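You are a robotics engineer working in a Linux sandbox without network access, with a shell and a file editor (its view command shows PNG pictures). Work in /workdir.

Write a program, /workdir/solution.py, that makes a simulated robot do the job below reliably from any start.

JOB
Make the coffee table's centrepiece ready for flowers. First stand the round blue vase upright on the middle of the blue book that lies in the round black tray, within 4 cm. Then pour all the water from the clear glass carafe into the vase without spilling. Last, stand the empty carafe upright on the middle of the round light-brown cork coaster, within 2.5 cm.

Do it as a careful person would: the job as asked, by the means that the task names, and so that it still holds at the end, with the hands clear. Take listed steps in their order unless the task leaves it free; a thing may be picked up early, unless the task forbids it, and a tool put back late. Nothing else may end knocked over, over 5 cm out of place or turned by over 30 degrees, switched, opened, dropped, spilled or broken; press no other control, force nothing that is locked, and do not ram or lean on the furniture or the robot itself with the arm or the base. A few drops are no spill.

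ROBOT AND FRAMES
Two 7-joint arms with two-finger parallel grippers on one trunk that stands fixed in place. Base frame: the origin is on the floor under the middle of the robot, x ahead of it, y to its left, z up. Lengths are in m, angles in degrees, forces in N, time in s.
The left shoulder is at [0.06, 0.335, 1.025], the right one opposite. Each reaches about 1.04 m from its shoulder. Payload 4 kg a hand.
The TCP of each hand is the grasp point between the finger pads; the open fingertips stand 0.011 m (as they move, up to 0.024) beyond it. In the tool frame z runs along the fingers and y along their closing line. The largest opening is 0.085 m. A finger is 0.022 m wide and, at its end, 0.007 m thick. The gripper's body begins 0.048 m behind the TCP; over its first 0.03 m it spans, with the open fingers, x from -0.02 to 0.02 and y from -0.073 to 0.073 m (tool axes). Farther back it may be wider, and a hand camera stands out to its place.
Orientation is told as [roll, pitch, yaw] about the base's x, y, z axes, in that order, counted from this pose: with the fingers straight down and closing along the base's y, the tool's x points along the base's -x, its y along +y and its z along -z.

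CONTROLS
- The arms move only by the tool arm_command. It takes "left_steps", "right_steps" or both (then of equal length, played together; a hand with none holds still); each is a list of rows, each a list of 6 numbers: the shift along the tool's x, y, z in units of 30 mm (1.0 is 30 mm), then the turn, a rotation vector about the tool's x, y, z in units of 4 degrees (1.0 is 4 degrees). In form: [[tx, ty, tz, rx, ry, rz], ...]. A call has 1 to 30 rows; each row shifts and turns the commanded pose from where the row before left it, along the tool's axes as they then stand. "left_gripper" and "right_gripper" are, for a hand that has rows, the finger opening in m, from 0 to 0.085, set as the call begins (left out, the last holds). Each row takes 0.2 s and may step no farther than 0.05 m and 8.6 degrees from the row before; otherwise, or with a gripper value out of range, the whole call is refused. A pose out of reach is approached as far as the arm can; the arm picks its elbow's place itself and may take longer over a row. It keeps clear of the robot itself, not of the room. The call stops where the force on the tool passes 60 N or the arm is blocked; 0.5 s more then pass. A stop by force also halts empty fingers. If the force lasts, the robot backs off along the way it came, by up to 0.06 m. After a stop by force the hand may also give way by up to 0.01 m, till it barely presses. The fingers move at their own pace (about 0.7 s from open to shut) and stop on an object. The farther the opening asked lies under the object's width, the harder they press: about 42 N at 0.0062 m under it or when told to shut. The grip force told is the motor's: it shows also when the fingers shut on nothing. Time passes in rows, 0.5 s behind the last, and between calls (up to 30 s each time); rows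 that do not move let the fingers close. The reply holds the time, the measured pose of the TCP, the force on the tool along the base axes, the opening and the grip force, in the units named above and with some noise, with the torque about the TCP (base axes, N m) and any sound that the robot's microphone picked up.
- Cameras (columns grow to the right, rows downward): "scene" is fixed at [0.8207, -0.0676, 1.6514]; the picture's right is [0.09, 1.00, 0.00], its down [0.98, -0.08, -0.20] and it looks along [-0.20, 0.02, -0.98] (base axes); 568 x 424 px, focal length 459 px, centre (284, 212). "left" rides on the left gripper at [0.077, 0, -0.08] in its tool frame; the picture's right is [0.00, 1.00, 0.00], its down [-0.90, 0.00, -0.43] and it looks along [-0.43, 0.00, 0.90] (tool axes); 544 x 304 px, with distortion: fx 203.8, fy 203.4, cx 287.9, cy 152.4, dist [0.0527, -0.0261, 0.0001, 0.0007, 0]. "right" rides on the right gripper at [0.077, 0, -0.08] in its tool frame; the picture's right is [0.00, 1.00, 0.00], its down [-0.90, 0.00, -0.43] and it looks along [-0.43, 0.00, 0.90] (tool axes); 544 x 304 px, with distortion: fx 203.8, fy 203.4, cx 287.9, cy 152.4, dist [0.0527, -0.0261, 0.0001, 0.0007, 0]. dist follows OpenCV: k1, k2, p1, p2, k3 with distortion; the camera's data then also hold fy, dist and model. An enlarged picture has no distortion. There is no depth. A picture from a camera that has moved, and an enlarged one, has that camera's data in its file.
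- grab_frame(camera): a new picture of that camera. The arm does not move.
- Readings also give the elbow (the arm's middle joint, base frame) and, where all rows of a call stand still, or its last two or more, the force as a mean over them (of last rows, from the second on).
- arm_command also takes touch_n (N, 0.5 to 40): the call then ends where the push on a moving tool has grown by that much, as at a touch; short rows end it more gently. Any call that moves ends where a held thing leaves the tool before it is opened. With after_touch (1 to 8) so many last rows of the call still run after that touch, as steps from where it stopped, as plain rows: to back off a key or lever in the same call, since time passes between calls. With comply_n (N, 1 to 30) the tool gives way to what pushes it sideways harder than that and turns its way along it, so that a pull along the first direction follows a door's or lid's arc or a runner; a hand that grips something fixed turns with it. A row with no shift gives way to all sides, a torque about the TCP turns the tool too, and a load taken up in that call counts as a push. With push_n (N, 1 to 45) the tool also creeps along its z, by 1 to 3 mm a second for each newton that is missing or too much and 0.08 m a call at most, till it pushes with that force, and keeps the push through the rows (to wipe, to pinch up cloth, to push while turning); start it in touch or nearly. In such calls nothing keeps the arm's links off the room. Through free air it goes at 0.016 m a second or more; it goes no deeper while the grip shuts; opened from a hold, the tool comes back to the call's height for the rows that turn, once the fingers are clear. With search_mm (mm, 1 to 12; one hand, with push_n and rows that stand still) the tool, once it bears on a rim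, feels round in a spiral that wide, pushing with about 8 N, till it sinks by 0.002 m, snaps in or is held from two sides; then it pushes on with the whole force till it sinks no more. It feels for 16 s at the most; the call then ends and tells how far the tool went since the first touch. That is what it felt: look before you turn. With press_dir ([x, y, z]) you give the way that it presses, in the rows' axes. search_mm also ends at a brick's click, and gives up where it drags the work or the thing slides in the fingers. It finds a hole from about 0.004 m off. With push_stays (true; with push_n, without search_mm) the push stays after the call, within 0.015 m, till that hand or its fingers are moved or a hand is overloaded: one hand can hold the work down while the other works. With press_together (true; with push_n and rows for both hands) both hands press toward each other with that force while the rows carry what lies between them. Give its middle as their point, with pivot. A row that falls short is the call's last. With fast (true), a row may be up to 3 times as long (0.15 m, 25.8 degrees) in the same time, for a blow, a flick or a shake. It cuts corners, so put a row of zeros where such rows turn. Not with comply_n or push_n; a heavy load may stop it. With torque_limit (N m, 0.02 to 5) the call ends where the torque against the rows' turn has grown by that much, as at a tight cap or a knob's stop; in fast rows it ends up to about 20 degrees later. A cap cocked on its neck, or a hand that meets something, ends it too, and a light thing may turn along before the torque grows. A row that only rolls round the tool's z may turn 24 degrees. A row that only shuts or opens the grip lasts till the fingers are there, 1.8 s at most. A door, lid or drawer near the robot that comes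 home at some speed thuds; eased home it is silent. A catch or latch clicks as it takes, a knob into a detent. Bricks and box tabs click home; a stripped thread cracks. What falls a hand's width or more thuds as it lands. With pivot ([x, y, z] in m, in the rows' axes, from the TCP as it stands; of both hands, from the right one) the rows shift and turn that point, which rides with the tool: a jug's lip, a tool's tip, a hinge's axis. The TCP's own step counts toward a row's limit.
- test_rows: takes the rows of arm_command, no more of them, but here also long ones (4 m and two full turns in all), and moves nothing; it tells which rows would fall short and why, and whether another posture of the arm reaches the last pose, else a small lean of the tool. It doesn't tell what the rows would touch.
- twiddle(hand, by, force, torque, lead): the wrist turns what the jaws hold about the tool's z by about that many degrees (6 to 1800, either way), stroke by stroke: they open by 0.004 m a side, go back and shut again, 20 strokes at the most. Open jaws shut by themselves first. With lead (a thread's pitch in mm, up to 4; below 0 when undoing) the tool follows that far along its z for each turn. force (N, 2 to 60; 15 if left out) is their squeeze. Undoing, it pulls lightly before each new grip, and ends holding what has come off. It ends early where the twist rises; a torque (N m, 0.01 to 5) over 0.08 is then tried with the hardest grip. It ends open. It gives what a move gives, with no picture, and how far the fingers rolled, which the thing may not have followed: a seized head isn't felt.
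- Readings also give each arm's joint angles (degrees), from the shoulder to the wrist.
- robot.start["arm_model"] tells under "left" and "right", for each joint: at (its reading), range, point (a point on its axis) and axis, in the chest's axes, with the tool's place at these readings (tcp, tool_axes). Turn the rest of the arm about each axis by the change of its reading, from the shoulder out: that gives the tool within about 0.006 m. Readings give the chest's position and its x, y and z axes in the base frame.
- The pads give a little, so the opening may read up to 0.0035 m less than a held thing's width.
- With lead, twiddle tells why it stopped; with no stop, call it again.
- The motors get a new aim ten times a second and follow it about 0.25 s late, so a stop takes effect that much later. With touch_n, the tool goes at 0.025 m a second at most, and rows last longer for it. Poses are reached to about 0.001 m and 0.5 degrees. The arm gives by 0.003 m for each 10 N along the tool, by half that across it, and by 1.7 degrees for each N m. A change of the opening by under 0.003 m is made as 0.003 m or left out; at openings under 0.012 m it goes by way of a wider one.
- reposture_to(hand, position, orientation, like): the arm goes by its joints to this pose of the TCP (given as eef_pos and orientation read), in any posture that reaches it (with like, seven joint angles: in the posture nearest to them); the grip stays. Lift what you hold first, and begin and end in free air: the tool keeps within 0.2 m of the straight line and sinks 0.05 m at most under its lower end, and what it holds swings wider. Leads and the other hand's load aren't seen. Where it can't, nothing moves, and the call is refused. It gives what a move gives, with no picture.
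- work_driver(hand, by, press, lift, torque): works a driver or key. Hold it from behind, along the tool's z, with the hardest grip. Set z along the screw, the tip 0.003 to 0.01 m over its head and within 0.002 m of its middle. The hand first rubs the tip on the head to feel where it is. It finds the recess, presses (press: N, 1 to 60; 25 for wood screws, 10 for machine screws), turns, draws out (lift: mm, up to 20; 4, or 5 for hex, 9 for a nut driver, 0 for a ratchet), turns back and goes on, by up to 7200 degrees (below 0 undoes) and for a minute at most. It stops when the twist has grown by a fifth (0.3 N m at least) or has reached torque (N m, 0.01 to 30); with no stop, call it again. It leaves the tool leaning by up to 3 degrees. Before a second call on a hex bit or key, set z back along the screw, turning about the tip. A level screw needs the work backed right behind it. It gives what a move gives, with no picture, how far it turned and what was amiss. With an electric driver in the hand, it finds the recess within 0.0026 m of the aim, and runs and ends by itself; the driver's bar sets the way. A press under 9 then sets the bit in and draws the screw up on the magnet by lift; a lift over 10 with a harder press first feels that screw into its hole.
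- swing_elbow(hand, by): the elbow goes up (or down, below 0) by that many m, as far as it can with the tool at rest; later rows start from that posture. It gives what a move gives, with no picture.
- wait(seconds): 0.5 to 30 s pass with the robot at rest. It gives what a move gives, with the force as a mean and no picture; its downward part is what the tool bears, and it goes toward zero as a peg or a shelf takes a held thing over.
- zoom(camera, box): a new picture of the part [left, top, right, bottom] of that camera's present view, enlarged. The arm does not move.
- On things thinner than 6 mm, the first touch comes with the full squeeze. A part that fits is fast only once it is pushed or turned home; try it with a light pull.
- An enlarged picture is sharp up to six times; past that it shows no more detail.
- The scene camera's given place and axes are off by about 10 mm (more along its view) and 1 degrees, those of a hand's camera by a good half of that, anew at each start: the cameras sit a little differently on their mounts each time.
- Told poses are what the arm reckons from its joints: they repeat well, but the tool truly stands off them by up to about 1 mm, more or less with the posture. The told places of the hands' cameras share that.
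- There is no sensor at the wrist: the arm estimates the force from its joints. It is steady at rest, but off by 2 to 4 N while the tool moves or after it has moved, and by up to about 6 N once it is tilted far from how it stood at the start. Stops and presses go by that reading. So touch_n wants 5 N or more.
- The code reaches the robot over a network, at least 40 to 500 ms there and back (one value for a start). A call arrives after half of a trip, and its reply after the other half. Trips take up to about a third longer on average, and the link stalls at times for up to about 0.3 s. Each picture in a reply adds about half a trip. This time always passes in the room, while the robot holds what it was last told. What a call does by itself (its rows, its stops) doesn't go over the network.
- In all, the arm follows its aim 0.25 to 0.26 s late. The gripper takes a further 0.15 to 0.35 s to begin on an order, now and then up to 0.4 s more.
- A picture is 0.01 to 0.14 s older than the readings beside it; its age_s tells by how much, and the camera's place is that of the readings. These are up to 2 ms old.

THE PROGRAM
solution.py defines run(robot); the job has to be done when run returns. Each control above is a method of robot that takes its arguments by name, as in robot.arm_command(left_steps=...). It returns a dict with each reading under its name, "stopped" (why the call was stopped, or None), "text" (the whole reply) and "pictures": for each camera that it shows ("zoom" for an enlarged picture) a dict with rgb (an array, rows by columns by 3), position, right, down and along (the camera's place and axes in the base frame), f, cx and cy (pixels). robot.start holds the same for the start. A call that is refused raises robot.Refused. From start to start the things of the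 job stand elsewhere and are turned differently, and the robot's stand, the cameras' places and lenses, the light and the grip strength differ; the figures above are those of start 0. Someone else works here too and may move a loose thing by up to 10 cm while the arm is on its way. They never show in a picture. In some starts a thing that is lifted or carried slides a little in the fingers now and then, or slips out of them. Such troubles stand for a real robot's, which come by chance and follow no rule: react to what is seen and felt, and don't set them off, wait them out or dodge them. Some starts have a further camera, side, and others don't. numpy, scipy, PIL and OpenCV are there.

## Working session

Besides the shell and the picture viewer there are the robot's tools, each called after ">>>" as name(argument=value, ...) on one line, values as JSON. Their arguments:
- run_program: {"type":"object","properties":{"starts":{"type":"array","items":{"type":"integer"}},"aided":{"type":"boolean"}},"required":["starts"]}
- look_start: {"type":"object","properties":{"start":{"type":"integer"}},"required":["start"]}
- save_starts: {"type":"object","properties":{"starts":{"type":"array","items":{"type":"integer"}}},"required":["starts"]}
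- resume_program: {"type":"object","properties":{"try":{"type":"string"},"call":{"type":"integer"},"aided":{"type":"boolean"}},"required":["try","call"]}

Start 0 reads:
time: 0.0
left_eef_pos: [0.5302, 0.1208, 1.0025]
left_orientation: [0.0, 0.0, 0.0]
left_contact_force: [0.0, 0.0, 0.0]
left_torque: [0.0, 0.0, 0.0]
left_width: 0.0851
left_finger_force: 0.1
left_joint angles: [2.1, 35.4, -39.9, 73.4, 22.3, 78.8, 139.1]
left_elbow: [0.3003, 0.328, 1.3699]
right_eef_pos: [0.5652, -0.3276, 0.9153]
right_orientation: [0.0, -0.1, 0.0]
right_contact_force: [0.0, 0.0, 0.0]
right_torque: [0.0, 0.0, 0.0]
right_width: 0.0851
right_finger_force: 0.1
right_joint angles: [36.2, 46.8, 67.1, 87.4, -44.0, 75.4, -144.1]
right_elbow: [0.3159, -0.1539, 1.3079]
chest position: [0.0002, -0.0, 1.0247]
chest axes: [[1.0, 0.0, 0.0], [0.0, 1.0, 0.0], [0.0, 0.0, 1.0]]
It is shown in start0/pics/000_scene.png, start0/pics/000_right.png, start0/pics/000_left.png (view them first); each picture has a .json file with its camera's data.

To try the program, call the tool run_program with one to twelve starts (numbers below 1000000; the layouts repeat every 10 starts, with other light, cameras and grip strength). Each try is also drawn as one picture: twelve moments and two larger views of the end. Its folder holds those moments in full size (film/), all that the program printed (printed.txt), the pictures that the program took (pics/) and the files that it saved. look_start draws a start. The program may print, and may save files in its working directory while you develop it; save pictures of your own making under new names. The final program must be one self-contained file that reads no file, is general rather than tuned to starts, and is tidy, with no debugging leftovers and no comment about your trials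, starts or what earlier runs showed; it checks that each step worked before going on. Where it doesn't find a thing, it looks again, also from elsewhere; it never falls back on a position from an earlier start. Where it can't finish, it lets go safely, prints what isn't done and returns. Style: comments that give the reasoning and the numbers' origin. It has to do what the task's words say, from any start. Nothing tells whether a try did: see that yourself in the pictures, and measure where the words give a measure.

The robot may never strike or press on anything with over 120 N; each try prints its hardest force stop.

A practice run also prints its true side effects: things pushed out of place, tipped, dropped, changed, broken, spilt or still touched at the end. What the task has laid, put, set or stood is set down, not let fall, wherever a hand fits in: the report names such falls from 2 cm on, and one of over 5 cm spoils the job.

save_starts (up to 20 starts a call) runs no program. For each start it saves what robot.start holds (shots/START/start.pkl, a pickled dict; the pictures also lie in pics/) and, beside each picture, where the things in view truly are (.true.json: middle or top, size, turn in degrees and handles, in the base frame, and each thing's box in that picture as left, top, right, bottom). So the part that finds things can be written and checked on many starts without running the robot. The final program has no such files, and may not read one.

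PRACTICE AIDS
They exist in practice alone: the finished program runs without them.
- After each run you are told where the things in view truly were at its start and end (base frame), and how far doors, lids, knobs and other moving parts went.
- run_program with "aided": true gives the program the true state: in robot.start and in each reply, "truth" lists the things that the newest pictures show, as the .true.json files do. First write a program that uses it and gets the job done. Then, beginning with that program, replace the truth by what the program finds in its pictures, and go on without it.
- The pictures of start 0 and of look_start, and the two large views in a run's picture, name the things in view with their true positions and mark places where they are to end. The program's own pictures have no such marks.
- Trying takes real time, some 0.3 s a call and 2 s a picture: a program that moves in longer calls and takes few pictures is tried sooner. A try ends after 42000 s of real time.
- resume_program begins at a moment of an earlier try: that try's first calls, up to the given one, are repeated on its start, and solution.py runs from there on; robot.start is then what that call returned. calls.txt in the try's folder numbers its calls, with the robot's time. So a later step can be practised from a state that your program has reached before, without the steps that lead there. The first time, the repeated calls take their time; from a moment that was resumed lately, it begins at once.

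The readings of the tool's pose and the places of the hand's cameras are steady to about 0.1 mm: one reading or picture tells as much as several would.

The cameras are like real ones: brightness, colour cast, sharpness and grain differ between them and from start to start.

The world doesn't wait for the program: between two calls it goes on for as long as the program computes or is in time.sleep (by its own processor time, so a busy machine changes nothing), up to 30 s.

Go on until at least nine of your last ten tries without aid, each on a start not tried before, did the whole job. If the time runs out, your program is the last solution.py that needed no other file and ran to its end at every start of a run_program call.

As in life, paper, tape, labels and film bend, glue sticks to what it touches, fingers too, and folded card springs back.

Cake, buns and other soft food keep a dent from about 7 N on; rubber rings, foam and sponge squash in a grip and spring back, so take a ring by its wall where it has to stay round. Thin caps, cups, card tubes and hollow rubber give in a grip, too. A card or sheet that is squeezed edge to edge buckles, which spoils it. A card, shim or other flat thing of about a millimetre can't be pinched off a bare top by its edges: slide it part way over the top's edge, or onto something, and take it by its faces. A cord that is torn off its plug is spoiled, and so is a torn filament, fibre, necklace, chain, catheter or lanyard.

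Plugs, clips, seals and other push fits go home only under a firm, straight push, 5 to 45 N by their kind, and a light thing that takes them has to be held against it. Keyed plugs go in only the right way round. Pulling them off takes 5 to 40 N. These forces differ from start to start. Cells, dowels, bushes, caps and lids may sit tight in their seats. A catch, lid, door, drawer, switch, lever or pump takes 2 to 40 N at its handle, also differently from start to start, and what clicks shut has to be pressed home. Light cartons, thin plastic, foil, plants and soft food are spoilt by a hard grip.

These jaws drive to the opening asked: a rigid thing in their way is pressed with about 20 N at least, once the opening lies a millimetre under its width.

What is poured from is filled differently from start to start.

```bash
cd /workdir; ls -laR . | head -50; cat start0/pics/*.json; nproc; free -g; python3 -c "import cv2,scipy,numpy;print(cv2.__version__,scipy.__version__,numpy.__version__)"; pip list 2>/dev/null
```

```text
.:
total 16
drwxr-xr-x  4 agent agent 4096 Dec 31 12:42 .
drwxr-xr-x 22 root  root  4096 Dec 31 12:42 ..
drwxr-xr-x  2 agent agent 4096 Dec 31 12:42 pics
drwxr-xr-x  3 agent agent 4096 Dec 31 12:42 start0

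./pics:
total 8
drwxr-xr-x 2 agent agent 4096 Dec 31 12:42 .
drwxr-xr-x 4 agent agent 4096 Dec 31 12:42 ..

./start0:
total 12
drwxr-xr-x 3 agent agent 4096 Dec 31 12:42 .
drwxr-xr-x 4 agent agent 4096 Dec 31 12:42 ..
drwxr-xr-x 2 agent agent 4096 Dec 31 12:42 pics

./start0/pics:
total 928
drwxr-xr-x 2 agent agent   4096 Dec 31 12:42 .
drwxr-xr-x 3 agent agent   4096 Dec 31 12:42 ..
-rw-r--r-- 1 agent agent    274 Jan  1  1970 000_left.json
-rw-r--r-- 1 agent agent 243301 Jan  1  1970 000_left.png
-rw-r--r-- 1 agent agent    276 Jan  1  1970 000_right.json
-rw-r--r-- 1 agent agent 246243 Jan  1  1970 000_right.png
-rw-r--r-- 1 agent agent    198 Jan  1  1970 000_scene.json
-rw-r--r-- 1 agent agent 430159 Jan  1  1970 000_scene.png
{"position": [0.4531, 0.1217, 1.0824], "right": [0.0001, 1.0, -0.0009], "down": [0.9017, 0.0003, 0.4324], "along": [0.4324, -0.0009, -0.9017], "f": 203.8, "cx": 287.9, "cy": 152.4, "fy": 203.4, "dist": [0.0527, -0.0261, 0.0001, 0.0007, 0], "model": "radial", "age_s": 0.014}{"position": [0.4884, -0.3284, 0.9962], "right": [0.0009, 1.0, -0.0002], "down": [0.9017, -0.0008, 0.4324], "along": [0.4324, -0.0006, -0.9017], "f": 203.8, "cx": 287.9, "cy": 152.4, "fy": 203.4, "dist": [0.0527, -0.0261, 0.0001, 0.0007, 0], "model": "radial", "age_s": 0.029}{"position": [0.8207, -0.0676, 1.6514], "right": [0.0866, 0.9962, 0.0], "down": [0.9766, -0.0849, -0.1978], "along": [-0.1971, 0.0171, -0.9802], "f": 458.7, "cx": 284.0, "cy": 212.0, "age_s": 0.079}2
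               total        used        free      shared  buff/cache   available
Mem:               3           0           3           0           0           3
Swap:              0           0           0
4.12.0 1.16.1 2.3.5
```

View /workdir/start0/pics/000_scene.png

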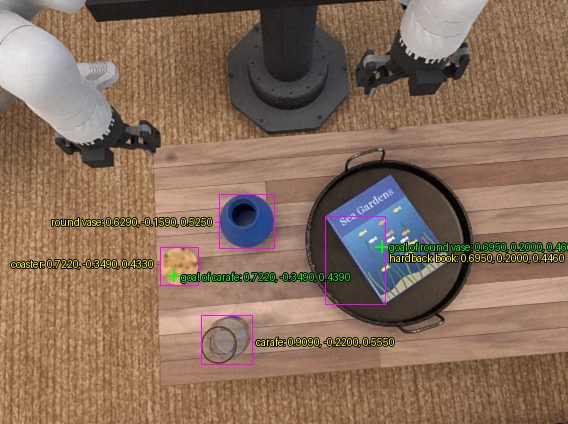

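View /workdir/start0/pics/000_right.png

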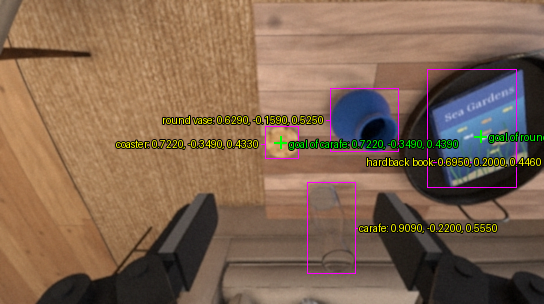

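View /workdir/start0/pics/000_left.png

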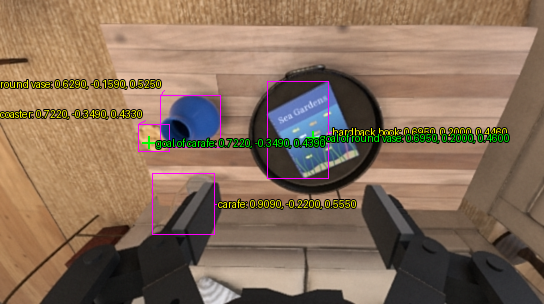

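>>> save_starts(starts=[0,1,2,3,4,5,6,7,8,9,10,11,12,13,14,15,16,17,18,19])

```text
shots/0: start.pkl, pics/000_scene.true.json, pics/000_right.true.json, pics/000_left.true.json
shots/1: start.pkl, pics/000_scene.true.json, pics/000_right.true.json, pics/000_left.true.json, pics/000_side.true.json
shots/2: start.pkl, pics/000_scene.true.json, pics/000_right.true.json, pics/000_left.true.json, pics/000_side.true.json
shots/3: start.pkl, pics/000_scene.true.json, pics/000_right.true.json, pics/000_left.true.json, pics/000_side.true.json
shots/4: start.pkl, pics/000_scene.true.json, pics/000_right.true.json, pics/000_left.true.json, pics/000_side.true.json
shots/5: start.pkl, pics/000_scene.true.json, pics/000_right.true.json, pics/000_left.true.json, pics/000_side.true.json
shots/6: start.pkl, pics/000_scene.true.json, pics/000_right.true.json, pics/000_left.true.json, pics/000_side.true.json
shots/7: start.pkl, pics/000_scene.true.json, pics/000_right.true.json, pics/000_left.true.json, pics/000_side.true.json
shots/8: start.pkl, pics/000_scene.true.json, pics/000_right.true.json, pics/000_left.true.json, pics/000_side.true.json
shots/9: start.pkl, pics/000_scene.true.json, pics/000_right.true.json, pics/000_left.true.json, pics/000_side.true.json
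shots/10: start.pkl, pics/000_scene.true.json, pics/000_right.true.json, pics/000_left.true.json
shots/11: start.pkl, pics/000_scene.true.json, pics/000_right.true.json, pics/000_left.true.json, pics/000_side.true.json
shots/12: start.pkl, pics/000_scene.true.json, pics/000_right.true.json, pics/000_left.true.json, pics/000_side.true.json
shots/13: start.pkl, pics/000_scene.true.json, pics/000_right.true.json, pics/000_left.true.json, pics/000_side.true.json
shots/14: start.pkl, pics/000_scene.true.json, pics/000_right.true.json, pics/000_left.true.json, pics/000_side.true.json
shots/15: start.pkl, pics/000_scene.true.json, pics/000_right.true.json, pics/000_left.true.json
shots/16: start.pkl, pics/000_scene.true.json, pics/000_right.true.json, pics/000_left.true.json
shots/17: start.pkl, pics/000_scene.true.json, pics/000_right.true.json, pics/000_left.true.json, pics/000_side.true.json
shots/18: start.pkl, pics/000_scene.true.json, pics/000_right.true.json, pics/000_left.true.json, pics/000_side.true.json
shots/19: start.pkl, pics/000_scene.true.json, pics/000_right.true.json, pics/000_left.true.json
```

```bash
cd /workdir; ls shots/1 shots/1/pics; cat shots/0/pics/000_scene.true.json; echo; python3 -c "
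import pickle,numpy as np
d=pickle.load(open('shots/1/start.pkl','rb'))
for k,v in d.items():
    if k=='pictures':
        for c,p in v.items(): print(c,{a:(b.shape if a=='rgb' else b) for a,b in p.items()})
    else: print(k,repr(v))
"
python3 -c "
import json
for s in range(20):
    d=json.load(open(f'shots/{s}/pics/000_scene.true.json'))
    print(s,json.dumps(d))
"
```

```text
shots/1:
pics
start.pkl

shots/1/pics:
000_left.json
000_left.png
000_left.true.json
000_right.json
000_right.png
000_right.true.json
000_scene.json
000_scene.png
000_scene.true.json
000_side.json
000_side.png
000_side.true.json
{"time_s": 0.0, "things": [{"name": "round vase", "centre": [0.629, -0.159, 0.525], "size": [0.138, 0.136, 0.19], "yaw": -14.0, "tilt": 0, "foot_top_z": [0.43, 0.62], "box": [219, 194, 274, 248]}, {"name": "hardback book", "centre": [0.695, 0.2, 0.446], "size": [0.27, 0.21, 0.022], "yaw": 28.0, "tilt": 0, "foot_top_z": [0.435, 0.457], "box": [325, 216, 385, 304]}, {"name": "carafe", "centre": [0.909, -0.22, 0.555], "size": [0.098, 0.098, 0.25], "yaw": 162.0, "tilt": 0, "foot_top_z": [0.43, 0.68], "box": [201, 315, 252, 364]}, {"name": "coaster", "centre": [0.722, -0.349, 0.433], "size": [0.1, 0.1, 0.006], "yaw": 41.0, "tilt": 0, "foot_top_z": [0.43, 0.436], "box": [160, 247, 198, 285]}]}
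stopped None
text 'time: 0.0\nleft_eef_pos: [0.537, 0.0811, 1.0018]\nleft_orientation: [0.0, 0.0, -0.1]\nleft_contact_force: [0.0, 0.0, 0.0]\nleft_torque: [0.0, 0.0, 0.0]\nleft_width: 0.0852\nleft_finger_force: 0.1\nleft_joint angles: [14.4, 35.6, -24.8, 68.0, 14.4, 79.3, 142.3]\nleft_elbow: [0.297, 0.275, 1.368]\nright_eef_pos: [0.596, -0.3026, 0.916]\nright_orientation: [0.0, 0.0, 0.0]\nright_contact_force: [0.0, 0.0, 0.0]\nright_torque: [0.0, 0.0, 0.0]\nright_width: 0.0852\nright_finger_force: 0.0\nright_joint angles: [31.8, 45.5, 55.4, 80.0, -37.6, 73.9, -154.4]\nright_elbow: [0.3221, -0.1769, 1.3159]\nchest position: [0.0002, -0.0001, 1.0249]\nchest axes: [[1.0, 0.0, 0.0], [0.0, 1.0, 0.0], [0.0, 0.0, 1.0]]'
time 0.0
left_eef_pos [0.537, 0.0811, 1.0018]
left_orientation [0.0, 0.0, -0.1]
left_contact_force [0.0, 0.0, 0.0]
left_torque [0.0, 0.0, 0.0]
left_width 0.0852
left_finger_force 0.1
left_joint angles [14.4, 35.6, -24.8, 68.0, 14.4, 79.3, 142.3]
left_elbow [0.297, 0.275, 1.368]
right_eef_pos [0.596, -0.3026, 0.916]
right_orientation [0.0, 0.0, 0.0]
right_contact_force [0.0, 0.0, 0.0]
right_torque [0.0, 0.0, 0.0]
right_width 0.0852
right_finger_force 0.0
right_joint angles [31.8, 45.5, 55.4, 80.0, -37.6, 73.9, -154.4]
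right_elbow [0.3221, -0.1769, 1.3159]
chest position [0.0002, -0.0001, 1.0249]
chest axes [[1.0, 0.0, 0.0], [0.0, 1.0, 0.0], [0.0, 0.0, 1.0]]
scene {'position': array([ 0.8581, -0.0349,  1.6121]), 'right': array([0.0529, 0.9986, 0.    ]), 'down': array([ 0.9246, -0.049 , -0.3778]), 'along': array([-0.3772,  0.02  , -0.9259]), 'f': 466.3, 'cx': 284.0, 'cy': 212.0, 'age_s': 0.077, 'rgb': (424, 568, 3)}
right {'position': array([ 0.5184, -0.3017,  0.9967]), 'right': array([-8.0e-04,  1.0e+00, -1.1e-03]), 'down': array([0.9029, 0.0012, 0.4298]), 'along': array([ 4.298e-01, -7.000e-04, -9.029e-01]), 'f': 203.8, 'cx': 287.9, 'cy': 152.4, 'fy': 203.4, 'dist': array([ 0.0527, -0.0261,  0.0001,  0.0007,  0.    ]), 'model': 'radial', 'age_s': 0.031, 'rgb': (304, 544, 3)}
left {'position': array([0.4602, 0.0803, 1.0819]), 'right': array([4.e-04, 1.e+00, 1.e-04]), 'down': array([ 9.029e-01, -4.000e-04,  4.298e-01]), 'along': array([ 4.298e-01, -1.000e-04, -9.029e-01]), 'f': 203.8, 'cx': 287.9, 'cy': 152.4, 'fy': 203.4, 'dist': array([ 0.0527, -0.0261,  0.0001,  0.0007,  0.    ]), 'model': 'radial', 'age_s': 0.049, 'rgb': (304, 544, 3)}
side {'position': array([ 1.117 , -0.0746,  2.3149]), 'right': array([0.2185, 0.9758, 0.    ]), 'down': array([ 0.9178, -0.2054, -0.3399]), 'along': array([-0.3317,  0.0742, -0.9405]), 'f': 669.4, 'cx': 374.5, 'cy': 261.8, 'fy': 669.3, 'dist': array([-0.084 ,  0.0289, -0.0012,  0.0004,  0.    ]), 'model': 'radial', 'age_s': 0.119, 'rgb': (520, 784, 3)}
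arm_model {'left': {'at': [14.41, 35.63, -24.84, 68.04, 14.43, 79.29, 142.3], 'range': [[-175.0, 175.0], [-126.0, 126.0], [-175.0, 175.0], [2.0, 145.0], [-175.0, 175.0], [-117.0, 117.0], [-175.0, 175.0]], 'point': [[0.06, 0.33, -0.1284], [0.0613, 0.3352, 0.0], [0.1816, 0.3109, 0.171], [0.2968, 0.2753, 0.3436], [0.4551, 0.1449, 0.3063], [0.5373, 0.081, 0.2865], [0.5371, 0.0809, 0.1191]], 'axis': [[0.0, 0.0, -1.0], [0.2488, 0.9686, 0.0], [0.5642, -0.1449, 0.8128], [0.5565, 0.794, -0.2447], [0.7767, -0.6017, -0.1863], [0.6125, 0.7905, 0.0001], [-0.0003, 0.0004, -1.0]], 'slides': [False, False, False, False, False, False, False], 'tcp': [0.5371, 0.081, -0.023], 'tool_axes': [[-1.0, 0.0012, 0.0003], [0.0012, 1.0, 0.0004], [-0.0003, 0.0004, -1.0]]}, 'right': {'at': [31.81, 45.46, 55.36, 79.96, -37.55, 73.94, -154.36], 'range': [[-175.0, 175.0], [-126.0, 126.0], [-175.0, 175.0], [2.0, 145.0], [-175.0, 175.0], [-117.0, 117.0], [-175.0, 175.0]], 'point': [[0.06, -0.33, -0.1284], [0.0628, -0.3346, 0.0], [0.1936, -0.2609, 0.1476], [0.3223, -0.1769, 0.2914], [0.504, -0.2586, 0.23], [0.5959, -0.3025, 0.2007], [0.5959, -0.3025, 0.0333]], 'axis': [[0.0, 0.0, 1.0], [-0.5271, 0.8498, 0.0], [-0.6057, -0.3757, -0.7014], [0.1908, 0.7872, -0.5864], [-0.8663, 0.416, 0.2766], [0.4327, 0.9015, -0.0009], [0.0003, 0.0008, 1.0]], 'slides': [False, False, False, False, False, False, False], 'tcp': [0.5959, -0.3026, -0.1088], 'tool_axes': [[-1.0, 0.0, 0.0003], [0.0, 1.0, -0.0008], [-0.0003, -0.0008, -1.0]]}}
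0 {"time_s": 0.0, "things": [{"name": "round vase", "centre": [0.629, -0.159, 0.525], "size": [0.138, 0.136, 0.19], "yaw": -14.0, "tilt": 0, "foot_top_z": [0.43, 0.62], "box": [219, 194, 274, 248]}, {"name": "hardback book", "centre": [0.695, 0.2, 0.446], "size": [0.27, 0.21, 0.022], "yaw": 28.0, "tilt": 0, "foot_top_z": [0.435, 0.457], "box": [325, 216, 385, 304]}, {"name": "carafe", "centre": [0.909, -0.22, 0.555], "size": [0.098, 0.098, 0.25], "yaw": 162.0, "tilt": 0, "foot_top_z": [0.43, 0.68], "box": [201, 315, 252, 364]}, {"name": "coaster", "centre": [0.722, -0.349, 0.433], "size": [0.1, 0.1, 0.006], "yaw": 41.0, "tilt": 0, "foot_top_z": [0.43, 0.436], "box": [160, 247, 198, 285]}]}
1 {"time_s": 0.0, "things": [{"name": "round vase", "centre": [0.504, -0.16, 0.525], "size": [0.138, 0.136, 0.19], "yaw": 120.0, "tilt": 0, "foot_top_z": [0.43, 0.62], "box": [200, 231, 255, 289]}, {"name": "hardback book", "centre": [0.595, 0.235, 0.446], "size": [0.27, 0.21, 0.022], "yaw": 28.0, "tilt": 0, "foot_top_z": [0.435, 0.457], "box": [322, 270, 385, 364]}, {"name": "carafe", "centre": [0.716, -0.093, 0.555], "size": [0.098, 0.098, 0.25], "yaw": 74.0, "tilt": 0, "foot_top_z": [0.43, 0.68], "box": [234, 317, 279, 372]}, {"name": "coaster", "centre": [0.737, -0.287, 0.433], "size": [0.1, 0.1, 0.006], "yaw": 140.0, "tilt": 0, "foot_top_z": [0.43, 0.436], "box": [159, 343, 200, 386]}]}
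2 {"time_s": 0.0, "things": [{"name": "round vase", "centre": [0.493, -0.318, 0.525], "size": [0.138, 0.136, 0.19], "yaw": -167.0, "tilt": 0, "foot_top_z": [0.43, 0.62], "box": [150, 278, 219, 347]}, {"name": "hardback book", "centre": [0.611, 0.2, 0.446], "size": [0.27, 0.21, 0.022], "yaw": 28.0, "tilt": 0, "foot_top_z": [0.435, 0.457], "box": [333, 232, 450, 281]}, {"name": "carafe", "centre": [0.667, -0.294, 0.555], "size": [0.098, 0.098, 0.25], "yaw": -27.0, "tilt": 0, "foot_top_z": [0.43, 0.68], "box": [219, 337, 273, 403]}, {"name": "coaster", "centre": [0.608, -0.149, 0.433], "size": [0.1, 0.1, 0.006], "yaw": 23.0, "tilt": 0, "foot_top_z": [0.43, 0.436], "box": [262, 289, 309, 335]}]}
3 {"time_s": 0.0, "things": [{"name": "round vase", "centre": [0.406, -0.227, 0.525], "size": [0.138, 0.136, 0.19], "yaw": -48.0, "tilt": 0, "foot_top_z": [0.43, 0.62], "box": [171, 190, 220, 239]}, {"name": "hardback book", "centre": [0.645, 0.289, 0.446], "size": [0.27, 0.21, 0.022], "yaw": 28.0, "tilt": 0, "foot_top_z": [0.435, 0.457], "box": [331, 219, 410, 274]}, {"name": "carafe", "centre": [0.865, -0.214, 0.555], "size": [0.098, 0.098, 0.25], "yaw": -12.0, "tilt": 0, "foot_top_z": [0.43, 0.68], "box": [246, 347, 286, 391]}, {"name": "coaster", "centre": [0.698, -0.054, 0.433], "size": [0.1, 0.1, 0.006], "yaw": 126.0, "tilt": 0, "foot_top_z": [0.43, 0.436], "box": [276, 268, 311, 303]}]}
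4 {"time_s": 0.0, "things": [{"name": "round vase", "centre": [0.475, -0.333, 0.525], "size": [0.138, 0.136, 0.19], "yaw": 102.0, "tilt": 0, "foot_top_z": [0.43, 0.62], "box": [167, 220, 222, 277]}, {"name": "hardback book", "centre": [0.645, 0.205, 0.446], "size": [0.27, 0.21, 0.022], "yaw": 28.0, "tilt": 0, "foot_top_z": [0.435, 0.457], "box": [343, 222, 434, 281]}, {"name": "carafe", "centre": [0.919, -0.135, 0.555], "size": [0.098, 0.098, 0.25], "yaw": 24.0, "tilt": 0, "foot_top_z": [0.43, 0.68], "box": [329, 353, 384, 400]}, {"name": "coaster", "centre": [0.548, -0.121, 0.433], "size": [0.1, 0.1, 0.006], "yaw": -8.0, "tilt": 0, "foot_top_z": [0.43, 0.436], "box": [265, 228, 302, 264]}]}
5 {"time_s": 0.0, "things": [{"name": "round vase", "centre": [0.423, -0.18, 0.525], "size": [0.138, 0.136, 0.19], "yaw": 0.0, "tilt": 0, "foot_top_z": [0.43, 0.62], "box": [188, 200, 241, 252]}, {"name": "hardback book", "centre": [0.585, 0.15, 0.446], "size": [0.27, 0.21, 0.022], "yaw": 28.0, "tilt": 0, "foot_top_z": [0.435, 0.457], "box": [288, 219, 379, 263]}, {"name": "carafe", "centre": [0.74, -0.343, 0.555], "size": [0.098, 0.098, 0.25], "yaw": 143.0, "tilt": 0, "foot_top_z": [0.43, 0.68], "box": [205, 345, 253, 391]}, {"name": "coaster", "centre": [0.514, -0.36, 0.433], "size": [0.1, 0.1, 0.006], "yaw": -140.0, "tilt": 0, "foot_top_z": [0.43, 0.436], "box": [163, 278, 200, 316]}]}
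6 {"time_s": 0.0, "things": [{"name": "round vase", "centre": [0.479, -0.206, 0.525], "size": [0.138, 0.136, 0.19], "yaw": 2.0, "tilt": 0, "foot_top_z": [0.43, 0.62], "box": [203, 227, 266, 291]}, {"name": "hardback book", "centre": [0.633, 0.15, 0.446], "size": [0.27, 0.21, 0.022], "yaw": 28.0, "tilt": 0, "foot_top_z": [0.435, 0.457], "box": [323, 159, 439, 259]}, {"name": "carafe", "centre": [0.834, -0.199, 0.555], "size": [0.098, 0.098, 0.25], "yaw": 154.0, "tilt": 0, "foot_top_z": [0.43, 0.68], "box": [332, 349, 395, 401]}, {"name": "coaster", "centre": [0.653, -0.26, 0.433], "size": [0.1, 0.1, 0.006], "yaw": 25.0, "tilt": 0, "foot_top_z": [0.43, 0.436], "box": [253, 313, 298, 359]}]}
7 {"time_s": 0.0, "things": [{"name": "round vase", "centre": [0.42, -0.293, 0.525], "size": [0.138, 0.136, 0.19], "yaw": -174.0, "tilt": 0, "foot_top_z": [0.43, 0.62], "box": [192, 175, 240, 223]}, {"name": "hardback book", "centre": [0.645, 0.098, 0.446], "size": [0.27, 0.21, 0.022], "yaw": 28.0, "tilt": 0, "foot_top_z": [0.435, 0.457], "box": [312, 149, 391, 248]}, {"name": "carafe", "centre": [0.763, -0.392, 0.555], "size": [0.098, 0.098, 0.25], "yaw": 172.0, "tilt": 0, "foot_top_z": [0.43, 0.68], "box": [229, 299, 268, 350]}, {"name": "coaster", "centre": [0.847, -0.256, 0.433], "size": [0.1, 0.1, 0.006], "yaw": -25.0, "tilt": 0, "foot_top_z": [0.43, 0.436], "box": [288, 298, 321, 332]}]}
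8 {"time_s": 0.0, "things": [{"name": "round vase", "centre": [0.468, -0.184, 0.525], "size": [0.138, 0.136, 0.19], "yaw": -84.0, "tilt": 0, "foot_top_z": [0.43, 0.62], "box": [210, 197, 255, 244]}, {"name": "hardback book", "centre": [0.675, 0.2, 0.446], "size": [0.27, 0.21, 0.022], "yaw": 28.0, "tilt": 0, "foot_top_z": [0.435, 0.457], "box": [316, 244, 383, 305]}, {"name": "carafe", "centre": [0.866, -0.337, 0.555], "size": [0.098, 0.098, 0.25], "yaw": -79.0, "tilt": 0, "foot_top_z": [0.43, 0.68], "box": [191, 351, 239, 395]}, {"name": "coaster", "centre": [0.71, -0.321, 0.433], "size": [0.1, 0.1, 0.006], "yaw": 101.0, "tilt": 0, "foot_top_z": [0.43, 0.436], "box": [197, 298, 230, 332]}]}
9 {"time_s": 0.0, "things": [{"name": "round vase", "centre": [0.518, 0.035, 0.525], "size": [0.138, 0.136, 0.19], "yaw": 6.0, "tilt": 0, "foot_top_z": [0.43, 0.62], "box": [217, 210, 268, 262]}, {"name": "hardback book", "centre": [0.645, 0.418, 0.446], "size": [0.27, 0.21, 0.022], "yaw": 28.0, "tilt": 0, "foot_top_z": [0.435, 0.457], "box": [321, 275, 357, 374]}, {"name": "carafe", "centre": [0.688, 0.037, 0.555], "size": [0.098, 0.098, 0.25], "yaw": -179.0, "tilt": 0, "foot_top_z": [0.43, 0.68], "box": [205, 271, 251, 321]}, {"name": "coaster", "centre": [0.581, -0.147, 0.433], "size": [0.1, 0.1, 0.006], "yaw": 159.0, "tilt": 0, "foot_top_z": [0.43, 0.436], "box": [160, 237, 196, 271]}]}
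10 {"time_s": 0.0, "things": [{"name": "round vase", "centre": [0.629, -0.159, 0.525], "size": [0.138, 0.136, 0.19], "yaw": -14.0, "tilt": 0, "foot_top_z": [0.43, 0.62], "box": [227, 200, 280, 253]}, {"name": "hardback book", "centre": [0.695, 0.2, 0.446], "size": [0.27, 0.21, 0.022], "yaw": 28.0, "tilt": 0, "foot_top_z": [0.435, 0.457], "box": [328, 248, 356, 350]}, {"name": "carafe", "centre": [0.909, -0.22, 0.555], "size": [0.098, 0.098, 0.25], "yaw": 162.0, "tilt": 0, "foot_top_z": [0.43, 0.68], "box": [172, 305, 223, 348]}, {"name": "coaster", "centre": [0.722, -0.349, 0.433], "size": [0.1, 0.1, 0.006], "yaw": 41.0, "tilt": 0, "foot_top_z": [0.43, 0.436], "box": [159, 230, 196, 267]}]}
11 {"time_s": 0.0, "things": [{"name": "round vase", "centre": [0.504, -0.16, 0.525], "size": [0.138, 0.136, 0.19], "yaw": 120.0, "tilt": 0, "foot_top_z": [0.43, 0.62], "box": [225, 197, 275, 249]}, {"name": "hardback book", "centre": [0.595, 0.235, 0.446], "size": [0.27, 0.21, 0.022], "yaw": 28.0, "tilt": 0, "foot_top_z": [0.435, 0.457], "box": [329, 261, 355, 361]}, {"name": "carafe", "centre": [0.716, -0.093, 0.555], "size": [0.098, 0.098, 0.25], "yaw": 74.0, "tilt": 0, "foot_top_z": [0.43, 0.68], "box": [226, 280, 268, 328]}, {"name": "coaster", "centre": [0.737, -0.287, 0.433], "size": [0.1, 0.1, 0.006], "yaw": 140.0, "tilt": 0, "foot_top_z": [0.43, 0.436], "box": [163, 278, 200, 315]}]}
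12 {"time_s": 0.0, "things": [{"name": "round vase", "centre": [0.493, -0.318, 0.525], "size": [0.138, 0.136, 0.19], "yaw": -167.0, "tilt": 0, "foot_top_z": [0.43, 0.62], "box": [265, 340, 337, 409]}, {"name": "hardback book", "centre": [0.611, 0.2, 0.446], "size": [0.27, 0.21, 0.022], "yaw": 28.0, "tilt": 0, "foot_top_z": [0.435, 0.457], "box": [199, 113, 353, 201]}, {"name": "carafe", "centre": [0.667, -0.294, 0.555], "size": [0.098, 0.098, 0.25], "yaw": -27.0, "tilt": 0, "foot_top_z": [0.43, 0.68], "box": [353, 308, 424, 362]}, {"name": "coaster", "centre": [0.608, -0.149, 0.433], "size": [0.1, 0.1, 0.006], "yaw": 23.0, "tilt": 0, "foot_top_z": [0.43, 0.436], "box": [302, 254, 350, 302]}]}
13 {"time_s": 0.0, "things": [{"name": "round vase", "centre": [0.406, -0.227, 0.525], "size": [0.138, 0.136, 0.19], "yaw": -48.0, "tilt": 0, "foot_top_z": [0.43, 0.62], "box": [163, 177, 210, 223]}, {"name": "hardback book", "centre": [0.645, 0.289, 0.446], "size": [0.27, 0.21, 0.022], "yaw": 28.0, "tilt": 0, "foot_top_z": [0.435, 0.457], "box": [314, 245, 367, 321]}, {"name": "carafe", "centre": [0.865, -0.214, 0.555], "size": [0.098, 0.098, 0.25], "yaw": -12.0, "tilt": 0, "foot_top_z": [0.43, 0.68], "box": [178, 339, 224, 382]}, {"name": "coaster", "centre": [0.698, -0.054, 0.433], "size": [0.1, 0.1, 0.006], "yaw": 126.0, "tilt": 0, "foot_top_z": [0.43, 0.436], "box": [240, 277, 273, 310]}]}
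14 {"time_s": 0.0, "things": [{"name": "round vase", "centre": [0.475, -0.333, 0.525], "size": [0.138, 0.136, 0.19], "yaw": 102.0, "tilt": 0, "foot_top_z": [0.43, 0.62], "box": [183, 171, 229, 216]}, {"name": "hardback book", "centre": [0.645, 0.205, 0.446], "size": [0.27, 0.21, 0.022], "yaw": 28.0, "tilt": 0, "foot_top_z": [0.435, 0.457], "box": [328, 237, 368, 319]}, {"name": "carafe", "centre": [0.919, -0.135, 0.555], "size": [0.098, 0.098, 0.25], "yaw": 24.0, "tilt": 0, "foot_top_z": [0.43, 0.68], "box": [241, 331, 277, 368]}, {"name": "coaster", "centre": [0.548, -0.121, 0.433], "size": [0.1, 0.1, 0.006], "yaw": -8.0, "tilt": 0, "foot_top_z": [0.43, 0.436], "box": [259, 211, 290, 242]}]}
15 {"time_s": 0.0, "things": [{"name": "round vase", "centre": [0.423, -0.18, 0.525], "size": [0.138, 0.136, 0.19], "yaw": 0.0, "tilt": 0, "foot_top_z": [0.43, 0.62], "box": [198, 206, 249, 256]}, {"name": "hardback book", "centre": [0.585, 0.15, 0.446], "size": [0.27, 0.21, 0.022], "yaw": 28.0, "tilt": 0, "foot_top_z": [0.435, 0.457], "box": [295, 237, 375, 295]}, {"name": "carafe", "centre": [0.74, -0.343, 0.555], "size": [0.098, 0.098, 0.25], "yaw": 143.0, "tilt": 0, "foot_top_z": [0.43, 0.68], "box": [185, 347, 237, 396]}, {"name": "coaster", "centre": [0.514, -0.36, 0.433], "size": [0.1, 0.1, 0.006], "yaw": -140.0, "tilt": 0, "foot_top_z": [0.43, 0.436], "box": [164, 274, 199, 310]}]}
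16 {"time_s": 0.0, "things": [{"name": "round vase", "centre": [0.479, -0.206, 0.525], "size": [0.138, 0.136, 0.19], "yaw": 2.0, "tilt": 0, "foot_top_z": [0.43, 0.62], "box": [186, 192, 236, 241]}, {"name": "hardback book", "centre": [0.633, 0.15, 0.446], "size": [0.27, 0.21, 0.022], "yaw": 28.0, "tilt": 0, "foot_top_z": [0.435, 0.457], "box": [285, 241, 338, 321]}, {"name": "carafe", "centre": [0.834, -0.199, 0.555], "size": [0.098, 0.098, 0.25], "yaw": 154.0, "tilt": 0, "foot_top_z": [0.43, 0.68], "box": [194, 326, 243, 376]}, {"name": "coaster", "centre": [0.653, -0.26, 0.433], "size": [0.1, 0.1, 0.006], "yaw": 25.0, "tilt": 0, "foot_top_z": [0.43, 0.436], "box": [183, 264, 218, 299]}]}
17 {"time_s": 0.0, "things": [{"name": "round vase", "centre": [0.42, -0.293, 0.525], "size": [0.138, 0.136, 0.19], "yaw": -174.0, "tilt": 0, "foot_top_z": [0.43, 0.62], "box": [206, 209, 260, 266]}, {"name": "hardback book", "centre": [0.645, 0.098, 0.446], "size": [0.27, 0.21, 0.022], "yaw": 28.0, "tilt": 0, "foot_top_z": [0.435, 0.457], "box": [340, 239, 437, 284]}, {"name": "carafe", "centre": [0.763, -0.392, 0.555], "size": [0.098, 0.098, 0.25], "yaw": 172.0, "tilt": 0, "foot_top_z": [0.43, 0.68], "box": [259, 354, 303, 401]}, {"name": "coaster", "centre": [0.847, -0.256, 0.433], "size": [0.1, 0.1, 0.006], "yaw": -25.0, "tilt": 0, "foot_top_z": [0.43, 0.436], "box": [326, 352, 367, 395]}]}
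18 {"time_s": 0.0, "things": [{"name": "round vase", "centre": [0.468, -0.184, 0.525], "size": [0.138, 0.136, 0.19], "yaw": -84.0, "tilt": 0, "foot_top_z": [0.43, 0.62], "box": [215, 185, 264, 235]}, {"name": "hardback book", "centre": [0.675, 0.2, 0.446], "size": [0.27, 0.21, 0.022], "yaw": 28.0, "tilt": 0, "foot_top_z": [0.435, 0.457], "box": [329, 240, 398, 312]}, {"name": "carafe", "centre": [0.866, -0.337, 0.555], "size": [0.098, 0.098, 0.25], "yaw": -79.0, "tilt": 0, "foot_top_z": [0.43, 0.68], "box": [194, 348, 238, 388]}, {"name": "coaster", "centre": [0.71, -0.321, 0.433], "size": [0.1, 0.1, 0.006], "yaw": 101.0, "tilt": 0, "foot_top_z": [0.43, 0.436], "box": [196, 292, 232, 328]}]}
19 {"time_s": 0.0, "things": [{"name": "round vase", "centre": [0.518, 0.035, 0.525], "size": [0.138, 0.136, 0.19], "yaw": 6.0, "tilt": 0, "foot_top_z": [0.43, 0.62], "box": [211, 224, 279, 292]}, {"name": "hardback book", "centre": [0.645, 0.418, 0.446], "size": [0.27, 0.21, 0.022], "yaw": 28.0, "tilt": 0, "foot_top_z": [0.435, 0.457], "box": [338, 143, 462, 232]}, {"name": "carafe", "centre": [0.688, 0.037, 0.555], "size": [0.098, 0.098, 0.25], "yaw": -179.0, "tilt": 0, "foot_top_z": [0.43, 0.68], "box": [282, 289, 333, 342]}, {"name": "coaster", "centre": [0.581, -0.147, 0.433], "size": [0.1, 0.1, 0.006], "yaw": 159.0, "tilt": 0, "foot_top_z": [0.43, 0.436], "box": [187, 318, 234, 366]}]}
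```

```bash
cd /workdir; mkdir -p dev; cat > dev/montage.py <<'E'
import sys,numpy as np
from PIL import Image, ImageDraw
def montage(files,out,cols=3,labels=None,scale=1):
    ims=[Image.open(f).convert('RGB') if isinstance(f,str) else Image.fromarray(f) for f in files]
    if scale!=1: ims=[i.resize((int(i.width*scale),int(i.height*scale)),Image.LANCZOS) for i in ims]
    w=max(i.width for i in ims);h=max(i.height for i in ims)
    rows=(len(ims)+cols-1)//cols
    M=Image.new('RGB',(w*cols,h*rows))
    d=ImageDraw.Draw(M)
    for k,i in enumerate(ims):
        M.paste(i,((k%cols)*w,(k//cols)*h))
        t=labels[k] if labels else (files[k] if isinstance(files[k],str) else str(k))
        d.text(((k%cols)*w+3,(k//cols)*h+3),str(t)[-40:],fill=(255,255,0))
    M.save(out)
if __name__=='__main__':
    montage(sys.argv[3:],sys.argv[1],int(sys.argv[2]))
E
python3 dev/montage.py dev/m1.png 3 shots/{1,2,3,4,5,6,7,8,9}/pics/000_scene.png
python3 dev/montage.py dev/m2.png 3 shots/{1,2,3,4,5,6,7,8,9,10,11,12}/pics/000_right.png
python3 dev/montage.py dev/m3.png 2 shots/{1,2,3,4}/pics/000_side.png
```

```text
(no output)
```

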